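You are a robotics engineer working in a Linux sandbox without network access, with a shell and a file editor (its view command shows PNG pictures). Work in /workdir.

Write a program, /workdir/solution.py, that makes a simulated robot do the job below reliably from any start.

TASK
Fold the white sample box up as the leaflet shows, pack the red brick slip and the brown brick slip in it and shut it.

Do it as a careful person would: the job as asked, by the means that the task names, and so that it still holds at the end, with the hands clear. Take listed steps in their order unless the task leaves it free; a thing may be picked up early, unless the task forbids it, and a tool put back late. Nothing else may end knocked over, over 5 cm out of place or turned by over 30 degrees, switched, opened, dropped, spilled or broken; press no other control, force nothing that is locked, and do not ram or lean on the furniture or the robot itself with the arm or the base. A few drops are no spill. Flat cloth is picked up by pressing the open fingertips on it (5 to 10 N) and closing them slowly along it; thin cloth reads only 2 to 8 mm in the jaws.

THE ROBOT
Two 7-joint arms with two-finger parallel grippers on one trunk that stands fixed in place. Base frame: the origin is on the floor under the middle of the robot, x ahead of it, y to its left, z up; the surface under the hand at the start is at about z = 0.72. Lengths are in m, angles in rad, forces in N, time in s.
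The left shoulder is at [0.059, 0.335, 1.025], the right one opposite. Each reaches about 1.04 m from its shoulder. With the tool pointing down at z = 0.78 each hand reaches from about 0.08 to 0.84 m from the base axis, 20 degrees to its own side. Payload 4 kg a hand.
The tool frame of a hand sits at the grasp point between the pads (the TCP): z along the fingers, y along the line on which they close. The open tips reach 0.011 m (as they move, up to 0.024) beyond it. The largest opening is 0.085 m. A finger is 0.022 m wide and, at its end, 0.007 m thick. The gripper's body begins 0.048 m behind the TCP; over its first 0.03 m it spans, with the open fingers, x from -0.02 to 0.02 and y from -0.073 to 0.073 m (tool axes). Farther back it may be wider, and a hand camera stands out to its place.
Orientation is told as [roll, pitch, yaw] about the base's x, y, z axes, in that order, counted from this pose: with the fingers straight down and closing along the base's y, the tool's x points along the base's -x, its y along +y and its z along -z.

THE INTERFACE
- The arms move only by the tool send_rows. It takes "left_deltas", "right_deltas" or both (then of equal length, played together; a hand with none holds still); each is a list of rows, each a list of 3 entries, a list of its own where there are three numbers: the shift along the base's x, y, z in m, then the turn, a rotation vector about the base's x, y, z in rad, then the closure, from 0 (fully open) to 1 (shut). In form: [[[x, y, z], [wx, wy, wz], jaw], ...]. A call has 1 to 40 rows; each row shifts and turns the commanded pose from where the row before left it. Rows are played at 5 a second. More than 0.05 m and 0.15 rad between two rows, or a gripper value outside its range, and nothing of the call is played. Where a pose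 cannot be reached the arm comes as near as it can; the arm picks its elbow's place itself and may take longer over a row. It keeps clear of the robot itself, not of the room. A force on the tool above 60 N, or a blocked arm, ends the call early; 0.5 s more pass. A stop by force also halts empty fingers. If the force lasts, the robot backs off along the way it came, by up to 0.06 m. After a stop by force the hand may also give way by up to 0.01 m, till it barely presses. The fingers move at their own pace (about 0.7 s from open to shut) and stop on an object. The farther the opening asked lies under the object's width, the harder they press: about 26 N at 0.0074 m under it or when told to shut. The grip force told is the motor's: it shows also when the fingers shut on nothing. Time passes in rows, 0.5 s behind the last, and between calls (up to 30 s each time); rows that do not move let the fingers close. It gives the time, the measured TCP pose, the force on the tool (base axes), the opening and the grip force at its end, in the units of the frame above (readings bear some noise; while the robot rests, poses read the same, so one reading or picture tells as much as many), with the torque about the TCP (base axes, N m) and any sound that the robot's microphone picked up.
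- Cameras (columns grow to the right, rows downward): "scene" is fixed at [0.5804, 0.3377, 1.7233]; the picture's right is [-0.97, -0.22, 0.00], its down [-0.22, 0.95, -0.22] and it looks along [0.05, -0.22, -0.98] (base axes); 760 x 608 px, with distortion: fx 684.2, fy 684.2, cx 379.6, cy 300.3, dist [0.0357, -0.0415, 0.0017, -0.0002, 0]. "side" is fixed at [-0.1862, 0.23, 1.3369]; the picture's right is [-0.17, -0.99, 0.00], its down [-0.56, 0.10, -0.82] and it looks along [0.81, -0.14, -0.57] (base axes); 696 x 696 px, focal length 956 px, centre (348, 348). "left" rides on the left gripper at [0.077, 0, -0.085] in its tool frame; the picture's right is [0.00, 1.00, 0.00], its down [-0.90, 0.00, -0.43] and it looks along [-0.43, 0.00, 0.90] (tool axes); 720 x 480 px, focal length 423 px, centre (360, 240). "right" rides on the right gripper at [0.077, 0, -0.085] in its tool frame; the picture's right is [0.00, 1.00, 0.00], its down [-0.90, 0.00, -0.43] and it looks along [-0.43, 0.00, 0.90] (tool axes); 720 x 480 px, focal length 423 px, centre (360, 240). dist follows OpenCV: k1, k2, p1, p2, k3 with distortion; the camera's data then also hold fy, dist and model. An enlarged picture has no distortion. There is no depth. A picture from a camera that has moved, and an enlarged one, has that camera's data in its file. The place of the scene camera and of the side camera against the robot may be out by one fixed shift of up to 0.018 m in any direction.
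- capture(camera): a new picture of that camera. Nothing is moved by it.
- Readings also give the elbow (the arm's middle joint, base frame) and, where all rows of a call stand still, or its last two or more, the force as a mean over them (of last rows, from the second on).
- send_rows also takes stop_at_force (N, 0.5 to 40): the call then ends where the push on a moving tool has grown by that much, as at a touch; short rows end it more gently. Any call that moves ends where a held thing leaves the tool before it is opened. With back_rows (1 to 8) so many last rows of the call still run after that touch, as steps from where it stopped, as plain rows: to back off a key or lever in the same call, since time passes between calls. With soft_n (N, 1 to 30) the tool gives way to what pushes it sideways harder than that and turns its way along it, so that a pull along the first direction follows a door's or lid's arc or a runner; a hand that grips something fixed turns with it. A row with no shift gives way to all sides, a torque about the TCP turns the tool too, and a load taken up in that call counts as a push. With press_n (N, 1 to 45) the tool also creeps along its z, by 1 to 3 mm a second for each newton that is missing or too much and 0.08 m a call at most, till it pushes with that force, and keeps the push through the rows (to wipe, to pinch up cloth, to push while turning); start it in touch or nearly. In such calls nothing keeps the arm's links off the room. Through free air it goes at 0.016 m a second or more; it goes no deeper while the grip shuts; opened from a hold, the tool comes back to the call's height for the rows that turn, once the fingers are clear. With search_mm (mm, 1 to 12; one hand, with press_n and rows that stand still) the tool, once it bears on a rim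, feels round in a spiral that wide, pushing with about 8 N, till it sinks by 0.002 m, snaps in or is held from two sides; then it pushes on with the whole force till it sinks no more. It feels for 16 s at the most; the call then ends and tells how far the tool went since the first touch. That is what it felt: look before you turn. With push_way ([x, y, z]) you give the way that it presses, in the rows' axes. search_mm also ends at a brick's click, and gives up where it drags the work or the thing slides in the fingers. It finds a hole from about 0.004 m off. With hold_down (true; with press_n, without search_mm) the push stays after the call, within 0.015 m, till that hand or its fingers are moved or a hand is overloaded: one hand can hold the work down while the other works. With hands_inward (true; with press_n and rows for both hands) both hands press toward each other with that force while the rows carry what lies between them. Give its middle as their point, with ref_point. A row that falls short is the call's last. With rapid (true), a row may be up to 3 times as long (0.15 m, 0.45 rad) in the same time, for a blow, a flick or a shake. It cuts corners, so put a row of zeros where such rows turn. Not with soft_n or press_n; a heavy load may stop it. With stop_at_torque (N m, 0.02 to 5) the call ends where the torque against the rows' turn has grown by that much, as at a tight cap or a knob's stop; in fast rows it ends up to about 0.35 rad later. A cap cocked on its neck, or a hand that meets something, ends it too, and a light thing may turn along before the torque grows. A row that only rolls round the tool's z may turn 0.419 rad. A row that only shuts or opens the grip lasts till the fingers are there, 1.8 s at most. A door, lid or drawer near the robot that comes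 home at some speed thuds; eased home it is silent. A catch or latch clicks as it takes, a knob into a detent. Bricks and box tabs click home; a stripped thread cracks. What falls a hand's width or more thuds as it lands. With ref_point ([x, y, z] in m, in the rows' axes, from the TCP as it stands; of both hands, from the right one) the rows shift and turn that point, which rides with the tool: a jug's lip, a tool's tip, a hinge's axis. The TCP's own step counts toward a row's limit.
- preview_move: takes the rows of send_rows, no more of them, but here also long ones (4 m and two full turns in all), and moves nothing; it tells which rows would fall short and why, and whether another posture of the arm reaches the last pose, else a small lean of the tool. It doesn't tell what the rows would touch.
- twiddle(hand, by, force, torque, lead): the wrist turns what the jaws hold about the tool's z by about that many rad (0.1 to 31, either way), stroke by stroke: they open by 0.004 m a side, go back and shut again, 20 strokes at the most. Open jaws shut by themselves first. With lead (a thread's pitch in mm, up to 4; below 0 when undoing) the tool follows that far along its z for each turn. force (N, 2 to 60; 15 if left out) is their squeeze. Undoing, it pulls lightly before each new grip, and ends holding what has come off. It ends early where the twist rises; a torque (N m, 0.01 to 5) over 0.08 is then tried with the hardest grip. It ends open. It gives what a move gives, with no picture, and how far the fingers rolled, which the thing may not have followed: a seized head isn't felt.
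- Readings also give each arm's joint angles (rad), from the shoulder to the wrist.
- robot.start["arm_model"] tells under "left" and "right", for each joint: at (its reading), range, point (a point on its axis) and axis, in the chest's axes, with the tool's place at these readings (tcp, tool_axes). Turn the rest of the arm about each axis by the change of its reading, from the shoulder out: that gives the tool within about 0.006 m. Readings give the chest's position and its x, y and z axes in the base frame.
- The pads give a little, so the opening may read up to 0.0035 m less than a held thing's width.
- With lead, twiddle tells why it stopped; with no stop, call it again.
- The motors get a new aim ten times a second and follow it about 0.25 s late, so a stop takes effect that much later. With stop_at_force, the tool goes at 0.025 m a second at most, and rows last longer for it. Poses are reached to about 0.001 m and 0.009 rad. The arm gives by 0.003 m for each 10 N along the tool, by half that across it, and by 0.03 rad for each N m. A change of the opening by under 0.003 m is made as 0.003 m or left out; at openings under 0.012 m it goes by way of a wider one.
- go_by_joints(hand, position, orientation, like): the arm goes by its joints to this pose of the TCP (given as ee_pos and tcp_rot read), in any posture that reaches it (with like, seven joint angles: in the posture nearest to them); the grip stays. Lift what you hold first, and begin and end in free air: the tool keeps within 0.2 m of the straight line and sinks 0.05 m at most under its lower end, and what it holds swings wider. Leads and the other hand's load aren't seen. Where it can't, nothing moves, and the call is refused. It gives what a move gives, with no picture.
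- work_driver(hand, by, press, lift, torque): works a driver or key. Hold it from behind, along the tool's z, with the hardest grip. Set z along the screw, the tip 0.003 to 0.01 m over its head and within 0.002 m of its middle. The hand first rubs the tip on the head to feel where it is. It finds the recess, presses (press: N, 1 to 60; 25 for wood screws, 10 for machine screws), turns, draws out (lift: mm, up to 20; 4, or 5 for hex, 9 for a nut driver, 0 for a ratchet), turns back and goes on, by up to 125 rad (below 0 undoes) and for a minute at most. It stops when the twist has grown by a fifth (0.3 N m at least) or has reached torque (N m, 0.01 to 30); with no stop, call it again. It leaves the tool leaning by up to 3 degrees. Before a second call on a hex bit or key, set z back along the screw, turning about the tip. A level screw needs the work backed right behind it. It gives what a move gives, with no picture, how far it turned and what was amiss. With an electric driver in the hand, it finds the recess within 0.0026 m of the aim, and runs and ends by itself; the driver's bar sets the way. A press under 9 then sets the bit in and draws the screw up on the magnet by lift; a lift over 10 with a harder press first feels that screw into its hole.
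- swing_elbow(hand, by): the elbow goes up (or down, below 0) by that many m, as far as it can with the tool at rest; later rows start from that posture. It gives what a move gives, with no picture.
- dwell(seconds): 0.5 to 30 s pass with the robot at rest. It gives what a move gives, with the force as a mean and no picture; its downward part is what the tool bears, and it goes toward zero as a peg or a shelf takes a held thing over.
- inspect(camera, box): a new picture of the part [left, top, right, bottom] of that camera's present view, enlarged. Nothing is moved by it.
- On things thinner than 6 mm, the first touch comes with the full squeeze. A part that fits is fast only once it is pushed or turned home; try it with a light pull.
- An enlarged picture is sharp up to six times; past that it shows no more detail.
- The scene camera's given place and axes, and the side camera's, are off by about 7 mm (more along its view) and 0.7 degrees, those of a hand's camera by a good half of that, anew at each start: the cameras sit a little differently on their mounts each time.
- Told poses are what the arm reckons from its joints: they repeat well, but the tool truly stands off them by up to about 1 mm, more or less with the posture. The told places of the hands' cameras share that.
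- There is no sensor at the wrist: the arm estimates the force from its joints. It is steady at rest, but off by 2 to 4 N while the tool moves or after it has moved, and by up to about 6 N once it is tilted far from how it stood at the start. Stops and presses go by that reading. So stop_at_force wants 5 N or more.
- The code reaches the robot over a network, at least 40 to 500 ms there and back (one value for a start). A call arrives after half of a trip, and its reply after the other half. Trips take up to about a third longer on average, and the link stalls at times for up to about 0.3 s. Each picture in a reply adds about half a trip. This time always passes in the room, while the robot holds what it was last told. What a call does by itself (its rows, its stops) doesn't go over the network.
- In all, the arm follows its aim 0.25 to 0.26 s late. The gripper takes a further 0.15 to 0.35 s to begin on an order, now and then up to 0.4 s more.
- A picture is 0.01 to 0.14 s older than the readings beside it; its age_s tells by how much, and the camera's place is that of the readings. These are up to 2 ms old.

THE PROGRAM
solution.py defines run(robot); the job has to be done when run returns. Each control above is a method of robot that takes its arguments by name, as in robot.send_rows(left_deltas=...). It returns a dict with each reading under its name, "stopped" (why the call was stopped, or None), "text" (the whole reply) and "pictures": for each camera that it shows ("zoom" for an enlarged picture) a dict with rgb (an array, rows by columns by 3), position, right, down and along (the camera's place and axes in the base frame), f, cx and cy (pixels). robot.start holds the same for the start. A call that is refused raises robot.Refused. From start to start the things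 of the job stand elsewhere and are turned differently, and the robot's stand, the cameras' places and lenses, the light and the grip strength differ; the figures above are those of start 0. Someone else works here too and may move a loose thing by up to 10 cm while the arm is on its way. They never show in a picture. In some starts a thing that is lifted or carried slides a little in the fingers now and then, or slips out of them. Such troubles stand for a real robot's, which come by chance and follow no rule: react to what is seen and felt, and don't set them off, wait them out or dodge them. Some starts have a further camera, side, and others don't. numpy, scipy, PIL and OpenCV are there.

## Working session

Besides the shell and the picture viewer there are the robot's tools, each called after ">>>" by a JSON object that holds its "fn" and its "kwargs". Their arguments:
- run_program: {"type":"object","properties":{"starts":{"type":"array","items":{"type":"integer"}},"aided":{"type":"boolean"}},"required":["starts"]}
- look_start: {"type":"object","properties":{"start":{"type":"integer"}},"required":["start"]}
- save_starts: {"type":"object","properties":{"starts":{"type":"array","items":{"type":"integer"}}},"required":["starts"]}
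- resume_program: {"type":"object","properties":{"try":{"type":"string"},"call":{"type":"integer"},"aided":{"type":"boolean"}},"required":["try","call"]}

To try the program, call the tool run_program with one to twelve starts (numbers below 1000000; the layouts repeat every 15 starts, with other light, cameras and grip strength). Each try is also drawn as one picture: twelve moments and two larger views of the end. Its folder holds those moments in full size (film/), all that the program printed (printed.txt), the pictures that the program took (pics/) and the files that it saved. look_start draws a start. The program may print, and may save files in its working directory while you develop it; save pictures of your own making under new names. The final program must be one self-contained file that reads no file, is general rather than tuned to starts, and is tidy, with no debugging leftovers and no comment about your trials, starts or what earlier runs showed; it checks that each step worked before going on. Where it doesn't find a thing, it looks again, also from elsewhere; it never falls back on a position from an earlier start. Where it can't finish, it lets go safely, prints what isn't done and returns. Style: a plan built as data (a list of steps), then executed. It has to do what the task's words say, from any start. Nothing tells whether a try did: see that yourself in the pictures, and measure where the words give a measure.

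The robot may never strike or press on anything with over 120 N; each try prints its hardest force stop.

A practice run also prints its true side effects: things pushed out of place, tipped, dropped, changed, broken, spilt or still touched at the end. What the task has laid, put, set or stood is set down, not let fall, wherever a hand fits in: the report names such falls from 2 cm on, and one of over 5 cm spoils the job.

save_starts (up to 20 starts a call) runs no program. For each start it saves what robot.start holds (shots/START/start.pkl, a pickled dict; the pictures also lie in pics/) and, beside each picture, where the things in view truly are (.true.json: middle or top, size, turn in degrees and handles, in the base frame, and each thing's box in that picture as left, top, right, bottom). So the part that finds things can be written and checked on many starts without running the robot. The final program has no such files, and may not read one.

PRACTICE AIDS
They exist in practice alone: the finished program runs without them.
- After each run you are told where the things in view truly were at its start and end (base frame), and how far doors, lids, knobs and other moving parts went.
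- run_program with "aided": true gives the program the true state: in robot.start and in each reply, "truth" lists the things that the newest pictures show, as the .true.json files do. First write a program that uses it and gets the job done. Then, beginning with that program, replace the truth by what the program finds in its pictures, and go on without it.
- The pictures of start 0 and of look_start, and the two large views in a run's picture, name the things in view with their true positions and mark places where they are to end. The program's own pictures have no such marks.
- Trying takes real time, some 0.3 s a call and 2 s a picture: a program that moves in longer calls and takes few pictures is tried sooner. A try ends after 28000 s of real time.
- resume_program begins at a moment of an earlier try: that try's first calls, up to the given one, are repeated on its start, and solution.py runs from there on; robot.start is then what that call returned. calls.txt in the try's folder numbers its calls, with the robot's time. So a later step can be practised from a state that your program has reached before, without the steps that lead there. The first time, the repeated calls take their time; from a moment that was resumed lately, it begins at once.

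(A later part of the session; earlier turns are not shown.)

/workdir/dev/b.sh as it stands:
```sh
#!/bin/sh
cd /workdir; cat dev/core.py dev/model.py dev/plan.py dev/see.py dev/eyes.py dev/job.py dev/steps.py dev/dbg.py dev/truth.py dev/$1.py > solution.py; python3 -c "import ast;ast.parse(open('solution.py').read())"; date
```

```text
truly, at the end (base frame, m): white sample box middle [0.455, -0.032, 0.721], turned -39.0 degrees; red brick slip middle [0.432, -0.008, 0.733], turned -128.0 degrees; white sample box inside top [0.456, -0.031, 0.723], turned -39.0 degrees; brown brick slip middle [0.482, -0.049, 0.733], turned -129.0 degrees; white sample box wall top middle [0.41, -0.087, 0.761], turned to 85.3 degrees (shut 90.0, open 0.0); white sample box lid flap middle [0.415, -0.081, 0.744], turned to 85.7 degrees (shut 90.0, open 0.0); white sample box front wall middle [0.408, -0.09, 0.741], turned to 89.2 degrees (shut 90.0, open 0.0); white sample box inner wall middle [0.413, -0.084, 0.742], turned to 93.6 degrees (shut 90.0, open 0.0); white sample box left front ear middle [0.365, -0.051, 0.741], turned to 89.5 degrees (shut 90.0, open 0.0); white sample box lid middle [0.459, -0.026, 0.76], turned to 93.6 degrees (shut 90.0, open 0.0); white sample box right front ear middle [0.455, -0.123, 0.741], turned to 89.5 degrees (shut 90.0, open 0.0); white sample box left lid wing middle [0.398, 0.02, 0.745], turned to 90.5 degrees (shut 90.0, open 0.0); white sample box left side middle [0.391, 0.019, 0.741], turned to 89.3 degrees (shut 90.0, open 0.0); white sample box right lid wing middle [0.517, -0.076, 0.745], turned to 92.2 degrees (shut 90.0, open 0.0); white sample box back wall middle [0.502, 0.027, 0.741], turned to 86.8 degrees (shut 90.0, open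 0.0); white sample box right side middle [0.518, -0.083, 0.741], turned to 89.3 degrees (shut 90.0, open 0.0)
truly, parts that move: white sample box left front ear turns from 90 (shut) to 0 (open) degrees: 0 at the start, -77.4 to 145.6 on the way, 89.5 at the end; white sample box left side turns from 90 (shut) to 0 (open) degrees: 0 at the start, 0 to 161 on the way, 89.3 at the end; white sample box front wall turns from 90 (shut) to 0 (open) degrees: -0 at the start, -0.2 to 92 on the way, 89.2 at the end; white sample box wall top turns from 90 (shut) to 0 (open) degrees: 0 at the start, 0 to 90.9 on the way, 85.3 at the end; white sample box inner wall turns from 90 (shut) to 0 (open) degrees: 0 at the start, 0 to 127 on the way, 93.6 at the end; white sample box left back ear turns from 90 (shut) to 0 (open) degrees: 0 at the start, -77.4 to 158 on the way, 89.2 at the end; white sample box back wall turns from 90 (shut) to 0 (open) degrees: -0 at the start, -1.1 to 90.8 on the way, 86.8 at the end; white sample box right front ear turns from 90 (shut) to 0 (open) degrees: 0 at the start, -78.9 to 152.3 on the way, 89.5 at the end
shut the lid: the lid's flap is stuck above the front wall
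The box is packed and shut.

start 1064: the program ran to its end; ended at 565 s after 273 calls; force stops 0; side effects: none; picture: runs/073_start1064/film.png
truly, at the start (base frame, m): white sample box middle [0.623, 0.17, 0.721], turned -52.0 degrees; red brick slip middle [0.441, 0.029, 0.73], turned -149.0 degrees; white sample box inside top [0.625, 0.171, 0.723], turned -52.0 degrees; brown brick slip middle [0.747, -0.057, 0.73], turned 30.0 degrees; white sample box left side middle [0.561, 0.25, 0.721], turned to 0.0 degrees (shut 90.0, open 0.0); white sample box left back ear middle [0.635, 0.306, 0.721], turned to 0.0 degrees (shut 90.0, open 0.0); white sample box left front ear middle [0.486, 0.191, 0.721], turned to 0.0 degrees (shut 90.0, open 0.0); white sample box front wall middle [0.549, 0.112, 0.721], turned to -0.0 degrees (shut 90.0, open 0.0); white sample box back wall middle [0.697, 0.227, 0.721], turned to -0.0 degrees (shut 90.0, open 0.0); white sample box left lid wing middle [0.713, 0.356, 0.721], turned to 0.0 degrees (shut 90.0, open 0.0); white sample box wall top middle [0.531, 0.098, 0.721], turned to 0.0 degrees (shut 90.0, open 0.0); white sample box inner wall middle [0.513, 0.084, 0.721], turned to 0.0 degrees (shut 90.0, open 0.0); white sample box lid middle [0.767, 0.282, 0.721], turned to 0.0 degrees (shut 90.0, open 0.0); white sample box right side middle [0.685, 0.09, 0.721], turned to 0.0 degrees (shut 90.0, open 0.0); white sample box right back ear middle [0.759, 0.147, 0.721], turned to 0.0 degrees (shut 90.0, open 0.0); white sample box right front ear middle [0.61, 0.032, 0.721], turned to 0.0 degrees (shut 90.0, open 0.0)
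truly, at the end (base frame, m): white sample box middle [0.502, 0.015, 0.721], turned -38.0 degrees; red brick slip middle [0.473, 0.041, 0.733], turned -129.0 degrees; white sample box inside top [0.503, 0.016, 0.723], turned -38.0 degrees; brown brick slip middle [0.528, 0.002, 0.733], turned 52.0 degrees; white sample box wall top middle [0.459, -0.041, 0.761], turned to 87.9 degrees (shut 90.0, open 0.0); white sample box front wall middle [0.457, -0.044, 0.741], turned to 89.2 degrees (shut 90.0, open 0.0); white sample box inner wall middle [0.461, -0.038, 0.742], turned to 91.1 degrees (shut 90.0, open 0.0); white sample box left front ear middle [0.413, -0.006, 0.741], turned to 89.5 degrees (shut 90.0, open 0.0); white sample box lid flap middle [0.463, -0.035, 0.739], turned to 87.2 degrees (shut 90.0, open 0.0); white sample box lid middle [0.506, 0.019, 0.757], turned to 92.9 degrees (shut 90.0, open 0.0); white sample box right front ear middle [0.504, -0.076, 0.741], turned to 89.5 degrees (shut 90.0, open 0.0); white sample box left back ear middle [0.499, 0.107, 0.741], turned to 89.5 degrees (shut 90.0, open 0.0); white sample box left lid wing middle [0.444, 0.065, 0.743], turned to 89.3 degrees (shut 90.0, open 0.0); white sample box left side middle [0.438, 0.065, 0.741], turned to 89.3 degrees (shut 90.0, open 0.0); white sample box back wall middle [0.548, 0.074, 0.741], turned to 89.6 degrees (shut 90.0, open 0.0); white sample box right lid wing middle [0.565, -0.029, 0.743], turned to 91.9 degrees (shut 90.0, open 0.0)
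truly, parts that move: white sample box left side turns from 90 (shut) to 0 (open) degrees: 0 at the start, 0 to 161 on the way, 89.3 at the end; white sample box left back ear turns from 90 (shut) to 0 (open) degrees: 0 at the start, -77.4 to 162.7 on the way, 89.5 at the end; white sample box left front ear turns from 90 (shut) to 0 (open) degrees: 0 at the start, -77.5 to 153.1 on the way, 89.5 at the end; white sample box front wall turns from 90 (shut) to 0 (open) degrees: -0 at the start, -0.1 to 90.8 on the way, 89.2 at the end; white sample box back wall turns from 90 (shut) to 0 (open) degrees: -0 at the start, -1 to 90.6 on the way, 89.6 at the end; white sample box left lid wing turns from 90 (shut) to 0 (open) degrees: 0 at the start, 0 to 172 on the way, 89.3 at the end; white sample box wall top turns from 90 (shut) to 0 (open) degrees: 0 at the start, 0 to 92.3 on the way, 87.9 at the end; white sample box inner wall turns from 90 (shut) to 0 (open) degrees: 0 at the start, 0 to 124.6 on the way, 91.1 at the end
fold the right lid wing up: stopped in row 9 (right hand): the arm was blocked (hand on something outside); the commanded pose is now the measured one
The box is packed and shut.

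start 1085: the program ran to its end; ended at 687 s after 318 calls; force stops 0; side effects: none; picture: runs/073_start1085/film.png
truly, at the start (base frame, m): white sample box middle [0.547, 0.174, 0.721], turned -63.0 degrees; red brick slip middle [0.359, 0.036, 0.73], turned 14.0 degrees; white sample box inside top [0.548, 0.175, 0.723], turned -63.0 degrees; brown brick slip middle [0.58, -0.096, 0.73], turned -95.0 degrees; white sample box left lid wing middle [0.668, 0.34, 0.721], turned to 0.0 degrees (shut 90.0, open 0.0); white sample box left back ear middle [0.583, 0.306, 0.721], turned to 0.0 degrees (shut 90.0, open 0.0); star knob middle [0.793, 0.551, 0.741], turned 135.0 degrees; white sample box left side middle [0.5, 0.264, 0.721], turned to 0.0 degrees (shut 90.0, open 0.0); star knob middle [0.846, 0.498, 0.741], turned 135.0 degrees; white sample box lid middle [0.708, 0.258, 0.721], turned to 0.0 degrees (shut 90.0, open 0.0); white sample box back wall middle [0.63, 0.217, 0.721], turned to -0.0 degrees (shut 90.0, open 0.0); white sample box lid flap middle [0.783, 0.297, 0.721], turned to 0.0 degrees (shut 90.0, open 0.0); white sample box right front ear middle [0.509, 0.041, 0.721], turned to 0.0 degrees (shut 90.0, open 0.0); star knob middle [0.846, 0.604, 0.741], turned 135.0 degrees; star knob middle [0.899, 0.551, 0.741], turned 135.0 degrees; white sample box left front ear middle [0.416, 0.22, 0.721], turned to 0.0 degrees (shut 90.0, open 0.0)
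truly, at the end (base frame, m): white sample box middle [0.388, 0.068, 0.721], turned -62.0 degrees; red brick slip middle [0.379, 0.104, 0.733], turned 26.0 degrees; white sample box inside top [0.389, 0.069, 0.723], turned -62.0 degrees; brown brick slip middle [0.408, 0.043, 0.733], turned -153.0 degrees; white sample box wall top middle [0.325, 0.035, 0.761], turned to 84.9 degrees (shut 90.0, open 0.0); white sample box right front ear middle [0.352, -0.016, 0.741], turned to 89.5 degrees (shut 90.0, open 0.0); white sample box front wall middle [0.322, 0.033, 0.741], turned to 89.2 degrees (shut 90.0, open 0.0); white sample box inner wall middle [0.328, 0.037, 0.742], turned to 94.0 degrees (shut 90.0, open 0.0); white sample box lid flap middle [0.331, 0.038, 0.742], turned to 89.2 degrees (shut 90.0, open 0.0); white sample box left back ear middle [0.423, 0.153, 0.741], turned to 89.7 degrees (shut 90.0, open 0.0); white sample box lid middle [0.392, 0.07, 0.759], turned to 91.1 degrees (shut 90.0, open 0.0); white sample box right lid wing middle [0.426, 0.001, 0.744], turned to 91.5 degrees (shut 90.0, open 0.0); white sample box right side middle [0.426, -0.005, 0.741], turned to 89.1 degrees (shut 90.0, open 0.0); white sample box left front ear middle [0.298, 0.086, 0.741], turned to 89.5 degrees (shut 90.0, open 0.0); white sample box left lid wing middle [0.355, 0.137, 0.744], turned to 89.9 degrees (shut 90.0, open 0.0); white sample box back wall middle [0.453, 0.102, 0.741], turned to 90.4 degrees (shut 90.0, open 0.0)
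truly, parts that move: white sample box left lid wing turns from 90 (shut) to 0 (open) degrees: 0 at the start, 0 to 172 on the way, 89.9 at the end; white sample box left back ear turns from 90 (shut) to 0 (open) degrees: 0 at the start, -71.7 to 161.8 on the way, 89.7 at the end; white sample box left side turns from 90 (shut) to 0 (open) degrees: 0 at the start, 0 to 160.2 on the way, 88.9 at the end; white sample box lid turns from 90 (shut) to 0 (open) degrees: 0 at the start, -0.2 to 91.1 on the way, 91.1 at the end; white sample box back wall turns from 90 (shut) to 0 (open) degrees: -0 at the start, -0.8 to 90.6 on the way, 90.4 at the end; white sample box lid flap turns from 90 (shut) to 0 (open) degrees: 0 at the start, -0.1 to 127.3 on the way, 89.2 at the end; white sample box right front ear turns from 90 (shut) to 0 (open) degrees: 0 at the start, -78.9 to 159.2 on the way, 89.5 at the end; white sample box left front ear turns from 90 (shut) to 0 (open) degrees: 0 at the start, -71.8 to 146.3 on the way, 89.5 at the end
roll the front over the ears and lock it: the inner wall has not come down behind the ears
The box is packed and shut.

start 1107: the program ran to its end; ended at 552 s after 245 calls; force stops 0; side effects: none; picture: runs/073_start1107/film.png
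truly, at the start (base frame, m): white sample box middle [0.619, 0.152, 0.721], turned -42.0 degrees; red brick slip middle [0.398, -0.061, 0.73], turned 126.0 degrees; white sample box inside top [0.62, 0.153, 0.723], turned -42.0 degrees; brown brick slip middle [0.542, -0.137, 0.73], turned -84.0 degrees; white sample box left back ear middle [0.605, 0.288, 0.721], turned to 0.0 degrees (shut 90.0, open 0.0); white sample box left side middle [0.543, 0.219, 0.721], turned to 0.0 degrees (shut 90.0, open 0.0); white sample box left lid wing middle [0.673, 0.351, 0.721], turned to 0.0 degrees (shut 90.0, open 0.0); white sample box back wall middle [0.681, 0.222, 0.721], turned to -0.0 degrees (shut 90.0, open 0.0); white sample box lid middle [0.74, 0.288, 0.721], turned to 0.0 degrees (shut 90.0, open 0.0); white sample box left front ear middle [0.481, 0.148, 0.721], turned to 0.0 degrees (shut 90.0, open 0.0); white sample box right front ear middle [0.632, 0.014, 0.721], turned to 0.0 degrees (shut 90.0, open 0.0); white sample box inner wall middle [0.527, 0.048, 0.721], turned to 0.0 degrees (shut 90.0, open 0.0); white sample box wall top middle [0.542, 0.065, 0.721], turned to 0.0 degrees (shut 90.0, open 0.0); white sample box front wall middle [0.557, 0.082, 0.721], turned to -0.0 degrees (shut 90.0, open 0.0); white sample box lid flap middle [0.796, 0.351, 0.721], turned to 0.0 degrees (shut 90.0, open 0.0); leaflet middle [0.824, -0.151, 0.853], turned -122.0 degrees
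truly, at the end (base frame, m): white sample box middle [0.464, -0.019, 0.721], turned -39.0 degrees; red brick slip middle [0.442, 0.006, 0.733], turned 50.0 degrees; white sample box inside top [0.465, -0.017, 0.723], turned -39.0 degrees; brown brick slip middle [0.491, -0.034, 0.733], turned -129.0 degrees; white sample box wall top middle [0.419, -0.073, 0.761], turned to 88.7 degrees (shut 90.0, open 0.0); white sample box lid flap middle [0.425, -0.067, 0.745], turned to 85.7 degrees (shut 90.0, open 0.0); white sample box front wall middle [0.417, -0.076, 0.741], turned to 89.2 degrees (shut 90.0, open 0.0); white sample box inner wall middle [0.422, -0.07, 0.741], turned to 90.2 degrees (shut 90.0, open 0.0); white sample box left front ear middle [0.375, -0.037, 0.741], turned to 89.5 degrees (shut 90.0, open 0.0); white sample box lid middle [0.469, -0.013, 0.76], turned to 93.5 degrees (shut 90.0, open 0.0); white sample box left back ear middle [0.464, 0.074, 0.741], turned to 89.2 degrees (shut 90.0, open 0.0); white sample box left lid wing middle [0.408, 0.034, 0.745], turned to 89.9 degrees (shut 90.0, open 0.0); white sample box left side middle [0.401, 0.033, 0.741], turned to 89.5 degrees (shut 90.0, open 0.0); white sample box back wall middle [0.512, 0.04, 0.741], turned to 86.8 degrees (shut 90.0, open 0.0); white sample box right lid wing middle [0.526, -0.063, 0.745], turned to 92.1 degrees (shut 90.0, open 0.0); white sample box right side middle [0.528, -0.07, 0.741], turned to 89.5 degrees (shut 90.0, open 0.0)
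truly, parts that move: white sample box left back ear turns from 90 (shut) to 0 (open) degrees: 0 at the start, -72.7 to 165.2 on the way, 89.2 at the end; white sample box left side turns from 90 (shut) to 0 (open) degrees: 0 at the start, 0 to 160.5 on the way, 89.5 at the end; white sample box left lid wing turns from 90 (shut) to 0 (open) degrees: 0 at the start, 0 to 172 on the way, 89.9 at the end; white sample box back wall turns from 90 (shut) to 0 (open) degrees: -0 at the start, -0.9 to 90.6 on the way, 86.8 at the end; white sample box lid turns from 90 (shut) to 0 (open) degrees: 0 at the start, -0.2 to 93.5 on the way, 93.5 at the end; white sample box left front ear turns from 90 (shut) to 0 (open) degrees: 0 at the start, -72.7 to 160.3 on the way, 89.5 at the end; white sample box right front ear turns from 90 (shut) to 0 (open) degrees: 0 at the start, -74.3 to 148.9 on the way, 89.5 at the end; white sample box inner wall turns from 90 (shut) to 0 (open) degrees: 0 at the start, 0 to 129.8 on the way, 90.2 at the end
The box is packed and shut.

start 1128: the program ran to its end; ended at 555 s after 264 calls; force stops 0; side effects: none; picture: runs/073_start1128/film.png
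truly, at the start (base frame, m): white sample box middle [0.565, 0.07, 0.721], turned -60.0 degrees; red brick slip middle [0.367, -0.01, 0.73], turned -78.0 degrees; white sample box inside top [0.567, 0.071, 0.723], turned -60.0 degrees; brown brick slip middle [0.52, -0.137, 0.73], turned 169.0 degrees; white sample box right front ear middle [0.534, -0.065, 0.721], turned to 0.0 degrees (shut 90.0, open 0.0); white sample box left side middle [0.514, 0.157, 0.721], turned to 0.0 degrees (shut 90.0, open 0.0); white sample box right side middle [0.616, -0.018, 0.721], turned to 0.0 degrees (shut 90.0, open 0.0); white sample box left back ear middle [0.595, 0.204, 0.721], turned to 0.0 degrees (shut 90.0, open 0.0); white sample box inner wall middle [0.445, 0.0, 0.721], turned to 0.0 degrees (shut 90.0, open 0.0); white sample box wall top middle [0.464, 0.011, 0.721], turned to 0.0 degrees (shut 90.0, open 0.0); white sample box front wall middle [0.484, 0.023, 0.721], turned to -0.0 degrees (shut 90.0, open 0.0); white sample box left front ear middle [0.432, 0.109, 0.721], turned to 0.0 degrees (shut 90.0, open 0.0); white sample box back wall middle [0.646, 0.117, 0.721], turned to -0.0 degrees (shut 90.0, open 0.0); white sample box left lid wing middle [0.679, 0.242, 0.721], turned to 0.0 degrees (shut 90.0, open 0.0); white sample box right back ear middle [0.696, 0.03, 0.721], turned to 0.0 degrees (shut 90.0, open 0.0); white sample box lid middle [0.723, 0.162, 0.721], turned to 0.0 degrees (shut 90.0, open 0.0)
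truly, at the end (base frame, m): white sample box middle [0.438, -0.053, 0.721], turned -36.0 degrees; red brick slip middle [0.411, -0.03, 0.733], turned 54.0 degrees; white sample box inside top [0.439, -0.052, 0.723], turned -36.0 degrees; brown brick slip middle [0.464, -0.07, 0.733], turned -125.0 degrees; white sample box wall top middle [0.396, -0.111, 0.761], turned to 89.5 degrees (shut 90.0, open 0.0); white sample box lid flap middle [0.401, -0.104, 0.743], turned to 85.1 degrees (shut 90.0, open 0.0); white sample box front wall middle [0.394, -0.114, 0.741], turned to 89.2 degrees (shut 90.0, open 0.0); white sample box inner wall middle [0.398, -0.108, 0.741], turned to 89.5 degrees (shut 90.0, open 0.0); white sample box lid middle [0.442, -0.048, 0.759], turned to 94.2 degrees (shut 90.0, open 0.0); white sample box left front ear middle [0.35, -0.078, 0.741], turned to 89.5 degrees (shut 90.0, open 0.0); white sample box right front ear middle [0.443, -0.145, 0.741], turned to 89.5 degrees (shut 90.0, open 0.0); white sample box left back ear middle [0.431, 0.039, 0.741], turned to 89.2 degrees (shut 90.0, open 0.0); white sample box left lid wing middle [0.378, -0.004, 0.745], turned to 89.1 degrees (shut 90.0, open 0.0); white sample box right lid wing middle [0.503, -0.094, 0.745], turned to 91.3 degrees (shut 90.0, open 0.0); white sample box left side middle [0.371, -0.006, 0.741], turned to 89.6 degrees (shut 90.0, open 0.0); white sample box right side middle [0.504, -0.101, 0.741], turned to 89.6 degrees (shut 90.0, open 0.0)
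truly, parts that move: white sample box right front ear turns from 90 (shut) to 0 (open) degrees: 0 at the start, -78.9 to 152.3 on the way, 89.5 at the end; white sample box left side turns from 90 (shut) to 0 (open) degrees: 0 at the start, 0 to 160.8 on the way, 89.6 at the end; white sample box right side turns from 90 (shut) to 0 (open) degrees: 0 at the start, 0 to 161.5 on the way, 89.6 at the end; white sample box left back ear turns from 90 (shut) to 0 (open) degrees: 0 at the start, -73.3 to 163.3 on the way, 89.2 at the end; white sample box inner wall turns from 90 (shut) to 0 (open) degrees: 0 at the start, 0 to 124.8 on the way, 89.5 at the end; white sample box wall top turns from 90 (shut) to 0 (open) degrees: 0 at the start, 0 to 94.4 on the way, 89.5 at the end; white sample box front wall turns from 90 (shut) to 0 (open) degrees: -0 at the start, -0.1 to 91.7 on the way, 89.2 at the end; white sample box left front ear turns from 90 (shut) to 0 (open) degrees: 0 at the start, -73.4 to 154.7 on the way, 89.5 at the end
The box is packed and shut.

start 1149: the program ran to its end; ended at 549 s after 265 calls; force stops 0; side effects: none; picture: runs/073_start1149/film.png
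truly, at the start (base frame, m): white sample box middle [0.61, 0.088, 0.721], turned -47.0 degrees; red brick slip middle [0.414, -0.013, 0.73], turned -154.0 degrees; white sample box inside top [0.611, 0.089, 0.723], turned -47.0 degrees; brown brick slip middle [0.532, -0.107, 0.73], turned 170.0 degrees; white sample box left side middle [0.54, 0.162, 0.721], turned to 0.0 degrees (shut 90.0, open 0.0); white sample box left back ear middle [0.608, 0.225, 0.721], turned to 0.0 degrees (shut 90.0, open 0.0); white sample box left front ear middle [0.472, 0.096, 0.721], turned to 0.0 degrees (shut 90.0, open 0.0); white sample box back wall middle [0.678, 0.153, 0.721], turned to -0.0 degrees (shut 90.0, open 0.0); white sample box front wall middle [0.542, 0.024, 0.721], turned to -0.0 degrees (shut 90.0, open 0.0); white sample box left lid wing middle [0.681, 0.282, 0.721], turned to 0.0 degrees (shut 90.0, open 0.0); white sample box wall top middle [0.525, 0.008, 0.721], turned to 0.0 degrees (shut 90.0, open 0.0); white sample box inner wall middle [0.509, -0.007, 0.721], turned to 0.0 degrees (shut 90.0, open 0.0); white sample box lid middle [0.742, 0.213, 0.721], turned to 0.0 degrees (shut 90.0, open 0.0); white sample box right side middle [0.679, 0.015, 0.721], turned to 0.0 degrees (shut 90.0, open 0.0); white sample box right back ear middle [0.747, 0.079, 0.721], turned to 0.0 degrees (shut 90.0, open 0.0); white sample box right front ear middle [0.61, -0.05, 0.721], turned to 0.0 degrees (shut 90.0, open 0.0)
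truly, at the end (base frame, m): white sample box middle [0.409, 0.047, 0.721], turned -60.0 degrees; red brick slip middle [0.398, 0.076, 0.733], turned -150.0 degrees; white sample box inside top [0.411, 0.048, 0.723], turned -60.0 degrees; brown brick slip middle [0.428, 0.022, 0.733], turned -149.0 degrees; white sample box wall top middle [0.348, 0.011, 0.761], turned to 89.3 degrees (shut 90.0, open 0.0); white sample box right front ear middle [0.377, -0.039, 0.741], turned to 89.5 degrees (shut 90.0, open 0.0); white sample box lid flap middle [0.355, 0.015, 0.745], turned to 85.9 degrees (shut 90.0, open 0.0); white sample box front wall middle [0.345, 0.009, 0.741], turned to 89.2 degrees (shut 90.0, open 0.0); white sample box inner wall middle [0.351, 0.013, 0.741], turned to 89.6 degrees (shut 90.0, open 0.0); white sample box lid middle [0.415, 0.05, 0.76], turned to 93.3 degrees (shut 90.0, open 0.0); white sample box left back ear middle [0.44, 0.134, 0.741], turned to 89.2 degrees (shut 90.0, open 0.0); white sample box right lid wing middle [0.452, -0.017, 0.746], turned to 91.6 degrees (shut 90.0, open 0.0); white sample box left front ear middle [0.319, 0.06, 0.741], turned to 89.5 degrees (shut 90.0, open 0.0); white sample box right side middle [0.451, -0.024, 0.741], turned to 89.6 degrees (shut 90.0, open 0.0); white sample box left lid wing middle [0.374, 0.116, 0.746], turned to 89.8 degrees (shut 90.0, open 0.0); white sample box back wall middle [0.474, 0.085, 0.741], turned to 86.7 degrees (shut 90.0, open 0.0)
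truly, parts that move: white sample box left side turns from 90 (shut) to 0 (open) degrees: 0 at the start, 0 to 160 on the way, 89.6 at the end; white sample box left back ear turns from 90 (shut) to 0 (open) degrees: 0 at the start, -71.4 to 164.6 on the way, 89.2 at the end; white sample box left front ear turns from 90 (shut) to 0 (open) degrees: 0 at the start, -71.4 to 153.7 on the way, 89.5 at the end; white sample box back wall turns from 90 (shut) to 0 (open) degrees: -0 at the start, -0.7 to 90.7 on the way, 86.7 at the end; white sample box front wall turns from 90 (shut) to 0 (open) degrees: -0 at the start, -0.1 to 90.7 on the way, 89.2 at the end; white sample box left lid wing turns from 90 (shut) to 0 (open) degrees: 0 at the start, 0 to 172 on the way, 89.8 at the end; white sample box wall top turns from 90 (shut) to 0 (open) degrees: 0 at the start, 0 to 94.2 on the way, 89.3 at the end; white sample box inner wall turns from 90 (shut) to 0 (open) degrees: 0 at the start, 0 to 124.8 on the way, 89.6 at the end
The box is packed and shut.

start 1170: the program ran to its end; ended at 555 s after 244 calls; force stops 0; side effects: none; picture: runs/073_start1170/film.png
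truly, at the start (base frame, m): white sample box middle [0.588, 0.101, 0.721], turned -33.0 degrees; red brick slip middle [0.321, 0.01, 0.73], turned -124.0 degrees; white sample box inside top [0.589, 0.103, 0.723], turned -33.0 degrees; brown brick slip middle [0.49, -0.16, 0.73], turned 125.0 degrees; white sample box left lid wing middle [0.612, 0.306, 0.721], turned to 0.0 degrees (shut 90.0, open 0.0); white sample box left back ear middle [0.554, 0.234, 0.721], turned to 0.0 degrees (shut 90.0, open 0.0); white sample box lid middle [0.687, 0.254, 0.721], turned to 0.0 degrees (shut 90.0, open 0.0); white sample box back wall middle [0.639, 0.18, 0.721], turned to -0.0 degrees (shut 90.0, open 0.0); white sample box left side middle [0.503, 0.156, 0.721], turned to 0.0 degrees (shut 90.0, open 0.0); white sample box lid flap middle [0.733, 0.325, 0.721], turned to 0.0 degrees (shut 90.0, open 0.0); white sample box inner wall middle [0.512, -0.016, 0.721], turned to 0.0 degrees (shut 90.0, open 0.0); white sample box right lid wing middle [0.765, 0.206, 0.721], turned to 0.0 degrees (shut 90.0, open 0.0); white sample box right front ear middle [0.621, -0.033, 0.721], turned to 0.0 degrees (shut 90.0, open 0.0); white sample box wall top middle [0.525, 0.003, 0.721], turned to 0.0 degrees (shut 90.0, open 0.0); white sample box right back ear middle [0.723, 0.124, 0.721], turned to 0.0 degrees (shut 90.0, open 0.0); white sample box left front ear middle [0.452, 0.076, 0.721], turned to 0.0 degrees (shut 90.0, open 0.0)
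truly, at the end (base frame, m): white sample box middle [0.413, 0.034, 0.721], turned -57.0 degrees; red brick slip middle [0.398, 0.07, 0.733], turned -147.0 degrees; white sample box inside top [0.415, 0.035, 0.723], turned -57.0 degrees; brown brick slip middle [0.436, 0.014, 0.733], turned 33.0 degrees; white sample box left back ear middle [0.441, 0.122, 0.741], turned to 89.2 degrees (shut 90.0, open 0.0); white sample box right lid wing middle [0.459, -0.028, 0.745], turned to 92.3 degrees (shut 90.0, open 0.0); white sample box right back ear middle [0.505, 0.022, 0.741], turned to 89.2 degrees (shut 90.0, open 0.0); white sample box right side middle [0.457, -0.035, 0.741], turned to 89.5 degrees (shut 90.0, open 0.0); white sample box back wall middle [0.476, 0.075, 0.741], turned to 86.8 degrees (shut 90.0, open 0.0); white sample box left lid wing middle [0.375, 0.101, 0.745], turned to 89.7 degrees (shut 90.0, open 0.0); white sample box left side middle [0.369, 0.103, 0.741], turned to 89.5 degrees (shut 90.0, open 0.0); white sample box lid middle [0.419, 0.038, 0.76], turned to 93.8 degrees (shut 90.0, open 0.0); white sample box right front ear middle [0.385, -0.053, 0.741], turned to 89.5 degrees (shut 90.0, open 0.0); white sample box wall top middle [0.353, -0.005, 0.761], turned to 88.7 degrees (shut 90.0, open 0.0); white sample box lid flap middle [0.36, 0.0, 0.744], turned to 85.4 degrees (shut 90.0, open 0.0); white sample box inner wall middle [0.357, -0.003, 0.741], turned to 90.3 degrees (shut 90.0, open 0.0)
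truly, parts that move: white sample box left lid wing turns from 90 (shut) to 0 (open) degrees: 0 at the start, 0 to 172 on the way, 89.7 at the end; white sample box left back ear turns from 90 (shut) to 0 (open) degrees: 0 at the start, -70.6 to 164 on the way, 89.2 at the end; white sample box lid turns from 90 (shut) to 0 (open) degrees: 0 at the start, -0.2 to 93.8 on the way, 93.8 at the end; white sample box back wall turns from 90 (shut) to 0 (open) degrees: -0 at the start, -0.7 to 90.6 on the way, 86.8 at the end; white sample box left side turns from 90 (shut) to 0 (open) degrees: 0 at the start, 0 to 159.6 on the way, 89.5 at the end; white sample box lid flap turns from 90 (shut) to 0 (open) degrees: 0 at the start, -0.1 to 128 on the way, 85.4 at the end; white sample box inner wall turns from 90 (shut) to 0 (open) degrees: 0 at the start, 0 to 124.9 on the way, 90.3 at the end; white sample box right lid wing turns from 90 (shut) to 0 (open) degrees: 0 at the start, 0 to 172 on the way, 92.3 at the end
The box is packed and shut.

start 1191: the program ran to its end; ended at 535 s after 260 calls; force stops 0; side effects: none; picture: runs/073_start1191/film.png
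truly, at the start (base frame, m): white sample box middle [0.594, 0.032, 0.721], turned -42.0 degrees; red brick slip middle [0.327, 0.013, 0.73], turned 174.0 degrees; white sample box inside top [0.595, 0.033, 0.723], turned -42.0 degrees; brown brick slip middle [0.497, -0.154, 0.73], turned -8.0 degrees; white sample box left back ear middle [0.581, 0.168, 0.722], turned to 0.0 degrees (shut 90.0, open 0.0); white sample box left side middle [0.519, 0.1, 0.721], turned to -0.0 degrees (shut 90.0, open 0.0); white sample box left lid wing middle [0.649, 0.23, 0.721], turned to 0.0 degrees (shut 90.0, open 0.0); white sample box left front ear middle [0.455, 0.029, 0.721], turned to 0.0 degrees (shut 90.0, open 0.0); white sample box back wall middle [0.656, 0.101, 0.721], turned to -0.0 degrees (shut 90.0, open 0.0); white sample box lid middle [0.716, 0.167, 0.721], turned to 0.0 degrees (shut 90.0, open 0.0); white sample box inner wall middle [0.5, -0.071, 0.721], turned to 0.0 degrees (shut 90.0, open 0.0); white sample box right front ear middle [0.605, -0.106, 0.721], turned to 0.0 degrees (shut 90.0, open 0.0); white sample box wall top middle [0.515, -0.055, 0.721], turned to 0.0 degrees (shut 90.0, open 0.0); white sample box front wall middle [0.531, -0.038, 0.721], turned to -0.0 degrees (shut 90.0, open 0.0); white sample box lid flap middle [0.772, 0.23, 0.721], turned to 0.0 degrees (shut 90.0, open 0.0); white sample box right back ear middle [0.731, 0.033, 0.722], turned to 0.0 degrees (shut 90.0, open 0.0)
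truly, at the end (base frame, m): white sample box middle [0.415, 0.02, 0.721], turned -59.0 degrees; red brick slip middle [0.401, 0.057, 0.733], turned -150.0 degrees; white sample box inside top [0.417, 0.021, 0.723], turned -59.0 degrees; brown brick slip middle [0.436, -0.001, 0.733], turned 31.0 degrees; white sample box left back ear middle [0.445, 0.107, 0.741], turned to 89.2 degrees (shut 90.0, open 0.0); white sample box right back ear middle [0.507, 0.006, 0.741], turned to 89.2 degrees (shut 90.0, open 0.0); white sample box right lid wing middle [0.459, -0.044, 0.746], turned to 91.2 degrees (shut 90.0, open 0.0); white sample box right side middle [0.458, -0.05, 0.741], turned to 89.4 degrees (shut 90.0, open 0.0); white sample box back wall middle [0.48, 0.059, 0.741], turned to 86.8 degrees (shut 90.0, open 0.0); white sample box left lid wing middle [0.379, 0.088, 0.746], turned to 89.3 degrees (shut 90.0, open 0.0); white sample box left side middle [0.373, 0.09, 0.741], turned to 89.3 degrees (shut 90.0, open 0.0); white sample box lid middle [0.421, 0.023, 0.76], turned to 93.5 degrees (shut 90.0, open 0.0); white sample box right front ear middle [0.384, -0.066, 0.741], turned to 89.5 degrees (shut 90.0, open 0.0); white sample box wall top middle [0.354, -0.017, 0.761], turned to 87.4 degrees (shut 90.0, open 0.0); white sample box lid flap middle [0.362, -0.013, 0.745], turned to 85.7 degrees (shut 90.0, open 0.0); white sample box left front ear middle [0.325, 0.032, 0.741], turned to 89.5 degrees (shut 90.0, open 0.0)
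truly, parts that move: white sample box left back ear turns from 90 (shut) to 0 (open) degrees: 0 at the start, -73.6 to 164.1 on the way, 89.2 at the end; white sample box left side turns from 90 (shut) to 0 (open) degrees: -0 at the start, -0 to 160.3 on the way, 89.3 at the end; white sample box left lid wing turns from 90 (shut) to 0 (open) degrees: 0 at the start, 0 to 172 on the way, 89.3 at the end; white sample box left front ear turns from 90 (shut) to 0 (open) degrees: 0 at the start, -73.6 to 159 on the way, 89.5 at the end; white sample box back wall turns from 90 (shut) to 0 (open) degrees: -0 at the start, -0.8 to 90.6 on the way, 86.8 at the end; white sample box lid turns from 90 (shut) to 0 (open) degrees: 0 at the start, -0.2 to 93.5 on the way, 93.5 at the end; white sample box inner wall turns from 90 (shut) to 0 (open) degrees: 0 at the start, 0 to 124.5 on the way, 91.6 at the end; white sample box right front ear turns from 90 (shut) to 0 (open) degrees: 0 at the start, -78.8 to 149.3 on the way, 89.5 at the end
The box is packed and shut.
```

View /workdir/runs/073_start1022/film.png

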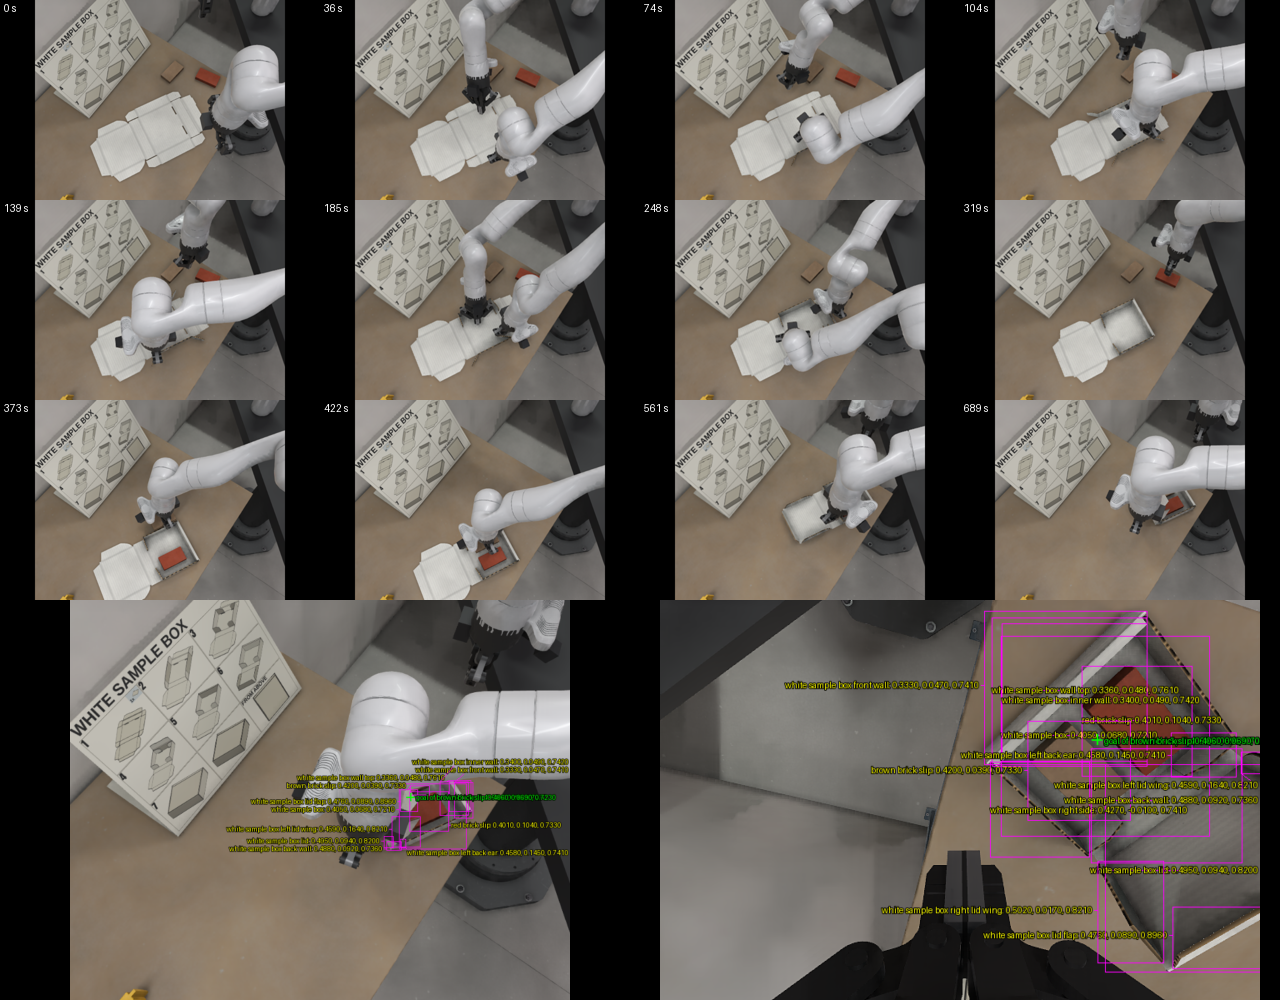

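```bash
cd /workdir; ls runs/073_start1022 | head; wc -l runs/073_start1022/calls.txt; tail -60 runs/073_start1022/calls.txt | cut -c1-200; cat dev/mk.py dev/dbg.py dev/truth.py dev/e2.py dev/m.py
```

```text
calls.txt
film
film.png
pics
printed.txt
solution.py
280 runs/073_start1022/calls.txt
221 550.4 s send_rows
222 553.0 s send_rows
223 553.4 s capture
224 553.9 s capture
225 560.5 s send_rows
226 560.9 s capture
227 561.5 s capture
228 564.0 s send_rows
229 564.3 s capture
230 564.8 s capture
231 568.4 s send_rows
232 568.8 s capture
233 569.4 s capture
234 571.0 s send_rows
235 572.9 s send_rows
236 574.4 s send_rows
237 579.5 s send_rows
238 581.7 s send_rows
239 583.0 s send_rows
240 586.3 s send_rows
241 586.6 s capture
242 587.1 s capture
243 596.1 s send_rows
244 598.1 s swing_elbow
245 598.4 s capture
246 598.9 s capture
247 600.5 s send_rows
248 602.2 s send_rows
249 611.0 s send_rows
250 612.2 s send_rows
251 614.2 s send_rows
252 615.9 s send_rows
253 620.3 s send_rows
254 622.4 s send_rows
255 624.5 s swing_elbow
256 627.2 s send_rows
257 627.6 s capture
258 628.1 s capture
259 634.7 s send_rows
260 635.1 s capture
261 635.6 s capture
262 637.0 s send_rows
263 638.6 s send_rows
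264 643.0 s send_rows
265 645.0 s send_rows
266 648.5 s send_rows
267 648.9 s capture
268 649.4 s capture
269 653.8 s send_rows
270 655.2 s send_rows
271 655.6 s capture
272 656.1 s capture
273 668.3 s send_rows
274 669.8 s send_rows
275 670.1 s capture
276 670.6 s capture
277 686.1 s send_rows
278 687.6 s send_rows
279 688.0 s capture
280 688.5 s capture
# mk.py run call first_step [last_step] : builds a resume program from a logged look
import sys,glob,pickle,base64,zlib,os
d=glob.glob('/workdir/runs/'+sys.argv[1]+'*')[0]; call=int(sys.argv[2])
src=open(d+'/origin.txt').read().strip() if os.path.exists(d+'/origin.txt') else d
data=pickle.load(open(d+'/data.pkl','rb')); nxt=[e for e in data if e['call']>call]; e=nxt[0] if nxt else data[-1]
sv=pickle.load(open(src+'/survey.pkl','rb')); t=sv['table']
import numpy as np
t={k:(v.astype(np.float16) if k in('inside','clear') else v) for k,v in t.items() if k not in('plan','other','grid')}
blob=base64.b85encode(zlib.compress(pickle.dumps((e['errors'],e['belief'],t,src)))).decode()
last=sys.argv[4] if len(sys.argv)>4 else ''
open('/workdir/dev/er.py','w').write('''def run(robot):
    import base64, zlib
    errors, belief, t, src = pickle.loads(zlib.decompress(base64.b85decode(%r)))
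    open('origin.txt','w').write(src)
    J = Dev(robot); J.cameras = {k: Camera((0.4, 4)) for k in errors}; J.robot.n = %d
    for k, (e, h) in errors.items(): J.cameras[k].error, J.cameras[k].hues = e, h
    J.box = Box(*belief); J.table = T = Table.__new__(Table); T.grid = Grid(vec(600, 50), 600, 3)
    T.inside, T.clear = np.float32(t['inside']), np.float32(t['clear']); T.leaflet = Leaflet(t['leaflet']['origin'], t['leaflet']['yaw'])
    J.arms.clicks = 2
    if 'white sample box' in J.robot.T and J.box.angles['front wall'] > 80: J.box.angles.update({'wall top': 80, 'inner wall': 99})
    J.look({})
    print('left:', [s[0] for s in execute_steps(J, PLAN[%s:%s])][:1])
''' % (blob,call,sys.argv[3],last))
os.system('/workdir/dev/b.sh er')

import pickle, sys
class Spy:
    """dev only: logs every reply, keeps the truth"""
    def __init__(s, robot):
        s.r = robot; s.start = robot.start; s.T = {}; s.Refused = robot.Refused; s.n = 0; s.note(robot.start)
    def note(s, r):
        for t in r.get('truth') or []: s.T[t['name'].replace('white sample box ', '')] = t
    def __getattr__(s, name):
        def call(**kw):
            r = getattr(s.r, name)(**kw); s.note(r); s.n += 1
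            if name == 'send_rows' and not OFF: open('joints.txt', 'a').write(' '.join('%.4f' % v for h in HANDS for k in ('_ee_pos', '_tcp_rot', '_joint angles', '_elbow') for v in r[h + k]) + '\n')
            ex = [l for l in r['text'].split('\n') if l and not l.startswith(('left_', 'right_', 'time_s', 'chest', 'stops so far', 'left joints', 'right joints'))]
            if ex and name not in ('capture', 'inspect') and not OFF: log('  [%d]' % s.n, ' | '.join(ex)[:220])
            return r
        return call
OFF = False
def log(*a):
    if OFF: print(*a)
    else: print(*a, file=open('log.txt', 'a'))
def r0(a): return '[' + ','.join('%.0f' % v for v in a).replace('-0,', '0,') + ']'
def r1(a): return '[' + ','.join('%.1f' % v for v in a) + ']'
def short(k): return ''.join(w[0] for w in k.split()) if k != 'lid' else 'lid'

ARM = None
class Dev(Job):
    seen = {}; way = None; shots = None; TRUE = True; verbose = False
    def __init__(s, robot):
        s.robot = robot = Spy(robot); s.data = []
        Job.__init__(s, robot)
        move = s.arms.move
        def logged(ways, *a, **k):
            try: return move(ways, *a, **k)
            finally:
                f = sys._getframe(1); A = s.arms
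                if s.box and not OFF and f.f_code.co_name != 'move':
                    B = turn(UP, s.box.yaw)
                    log(' #%d t=%.0f %s:%d' % (s.robot.n, A.reply['time_s'], f.f_code.co_name, f.f_lineno), *['%s%s F%s w%.0f' % (h[0], r0(s.box.local(A.pose(h)[:3])), r0(A.force(h) @ B), A.width(h)) for h in HANDS], 'room %.0f' % f.f_locals['room'] if f.f_code.co_name == 'travel' else '', s.changes())
        s.arms.move = logged
    last = {}
    def changes(s):
        if 'white sample box' not in s.robot.T: return ''
        t = s.true_box(); now = {**{short(k): v for k, v in t.angles.items() if k in s.robot.T}, 'X': t.origin[0], 'Y': t.origin[1], 'A': t.yaw}
        ch = {k: v for k, v in now.items() if abs(v - s.last.get(k, 0)) > 1.9}; s.last = {**s.last, **ch}
        return ' '.join('%s=%.0f' % kv for kv in ch.items())
    def true_box(s):
        b = s.robot.T['white sample box']
        return Box(vec(1000 * b['centre'][0], 1000 * b['centre'][1], TABLE), b['yaw'], {**(s.box.angles if s.box else {}), **{k: t['now'] for k, t in s.robot.T.items() if k in PANELS}})
    def report(s, tag):
        if 'white sample box' not in s.robot.T: 
            ch = ' '.join('%s=%d' % (short(k), v) for k, v in s.box.angles.items() if abs(v - s.seen.get(k, 0)) > 3); s.seen = dict(s.box.angles)
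            return log('%s t=%.0f box%s' % (tag, s.arms.reply['time_s'], r0([*s.box.origin[:2], s.box.yaw])), ch, *['%s%s' % (c, r0([*s.box.local(v.origin)[:2], wrap(v.yaw - s.box.yaw)])) for c, v in s.slips.items()])
        t = s.true_box(); now = {k: round(v) for k, v in t.angles.items()}
        ch = ' '.join('%s=%d%+d' % (short(k), v, round(s.box.angles[k] - v)) for k, v in now.items() if abs(v - s.seen.get(k, 0)) > 2 or abs(s.box.angles[k] - v) > 6); s.seen = {k: v if abs(v - s.seen.get(k, 0)) > 2 else s.seen.get(k, 0) for k, v in now.items()}
        sl = ['%s%s e%.0f' % (c, r0(s.box.local(v.origin)[:2]), np.linalg.norm(v.origin[:2] - 1000 * vec(*s.robot.T[c + ' brick slip']['centre'][:2]))) for c, v in s.slips.items() if c + ' brick slip' in s.robot.T]
        log('%s t=%.0f box%s err%s %.1f' % (tag, s.arms.reply['time_s'], r0([*t.origin[:2], t.yaw]), r1(t.local(s.box.origin)[:2]), wrap(s.box.yaw - t.yaw)), ch, *sl)
    def view(s, name):
        v = Job.view(s, name)
        if not OFF:
            t = s.true_box() if 'white sample box' in s.robot.T else None
            s.data.append(dict(call=s.robot.n, cam=name, by=[sys._getframe(i).f_code.co_name for i in (1, 2, 3, 4)], balls=s.arms.balls(name), errors={k: (c.error.copy(), c.hues) for k, c in s.cameras.items()},
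                               belief=s.box and (s.box.origin.copy(), s.box.yaw, dict(s.box.angles)), truth=t and (t.origin, t.yaw, t.angles), way=s.way,
                               slips={c: s.robot.T.get(c + ' brick slip') for c in SLIPS}))
            pickle.dump(s.data, open('data.pkl', 'wb'))
        return v
    def share(s, *a, **k):
        h, w, hold = Job.share(s, *a, **k)
        log('  share', h, r0(s.box.local(w[0, :3])), r0(w[0, 3:6]), 'hold', r0(s.box.local(hold[0, :3])), r0(hold[0, 3:6]), 'room %.0f' % room_between(posture(h, w)[0], posture(other(h), hold)[0]).min())
        return h, w, hold
    def choose(s, *a, **k):
        h, w = Job.choose(s, *a, **k); log('  choose', sys._getframe(1).f_code.co_name, h, r0(w[0, :6]), r0(w[-1, :6])); return h, w
_locate = locate
def locate(views, box, way):
    r = _locate(views, box, way); f = sys._getframe(1)
    if not OFF: log(' ~ locate', f.f_code.co_name, 'good %d bad %d shift %.1f' % (r[1], r[2], np.linalg.norm(r[0].origin - box.origin)))
    return r
_look, _survey, _attempt = Watcher.look, Watcher.survey, attempt
def look(s, way): s.way = way; _look(s, way); s.report('LOOK')
def survey(s):
    _survey(s); s.report('SURVEY'); log('  cams', *[k + r1(c.error) for k, c in s.cameras.items()])
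    if not OFF: pickle.dump(dict(errors={k: (c.error, c.hues) for k, c in s.cameras.items()}, table={k: (v if k not in ('grid', 'leaflet') else vars(v)) for k, v in vars(s.table).items()}), open('survey.pkl', 'wb'))
def attempt(job, words, action, *a):
    if words != 'look at the box': log('== %s (call %d)' % (words, job.robot.n))
    def traced(*a):
        try: action(*a)
        except Failed: raise
        except Exception:
            import traceback; print('UNEXPECTED', traceback.format_exc()); raise
    return _attempt(job, words, traced, *a)
def execute_steps(job, plan): return list(itertools.dropwhile(lambda step: carry_out(job, step), plan))
def execute(job, plan): return execute_steps(job, plan) if any(attempt(job, "find the things", Job.survey) for _ in range(TRIES)) else plan
Job.look, Job.survey = look, survey
_print = print
def print(*a, **k):
    if not k and not OFF: _print('!!', *a, file=open('log.txt', 'a'))
    _print(*a, **k)
_tilted = find_tilted_slip
def find_tilted_slip(views, colour, near):
    s = _tilted(views, colour, near); J = sys._getframe(1).f_locals['self']; t = J.robot.T.get(colour + ' brick slip')
    log('  tilted', colour, r0(J.box.local(s.slabs()[0][1])), r0([wrap(s.yaw - J.box.yaw), *s.angles.values()]), t and 'true %s yaw %.0f tilt %s' % (r0(J.box.local(1000 * vec(*t['centre']))), wrap(t['yaw'] - J.box.yaw), t['tilt'])); return s
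def run(robot):
    J = Dev(robot); print('left:', [s[0] for s in execute(J, PLAN)][:1])
import sys,cv2,numpy as np,glob
# montage: m.py run pattern cols width [indices]
d=sorted(glob.glob('runs/*'))[-1] if sys.argv[1]=='-' else glob.glob('runs/'+sys.argv[1]+'*')[0]
f=sorted(glob.glob(d+'/'+('' if '/' in sys.argv[2] else 'pics/')+sys.argv[2]+'.png')); cols=int(sys.argv[3]); w=int(sys.argv[4])
if len(sys.argv)>5: f=[f[i] for i in eval(sys.argv[5])] if ':' not in sys.argv[5] else eval('f['+sys.argv[5]+']')
ims=[]
for x in f:
    i=cv2.imread(x); i=cv2.resize(i,(w,int(w*i.shape[0]/i.shape[1])),interpolation=cv2.INTER_AREA); cv2.putText(i,x.split('/')[-1][:-4],(3,14),0,0.5,(0,255,0),1); ims.append(i)
h=max(i.shape[0] for i in ims); ims=[np.pad(i,((0,h-i.shape[0]),(0,0),(0,0))) for i in ims]
while len(ims)%cols: ims.append(ims[0]*0)
cv2.imwrite('v/a.png',np.vstack([np.hstack(ims[i:i+cols]) for i in range(0,len(ims),cols)])); print(d,len(f))
```

```bash
cd /workdir; cp solution.py dev/final_073.py; ls runs/073_start1022/pics | grep png | tail -22; python3 dev/m.py 073_start1022 '*' 4 400 '-16:-4'; dev/b.sh e2
```

```text
264_left.png
265_right.png
267_left.png
268_right.png
270_left.png
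271_right.png
279_left.png
280_right.png
284_left.png
285_right.png
296_left.png
298_right.png
300_left.png
301_right.png
307_left.png
308_right.png
311_left.png
312_right.png
316_left.png
317_right.png
320_left.png
321_right.png
runs/073_start1022 12
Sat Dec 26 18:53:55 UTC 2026
```

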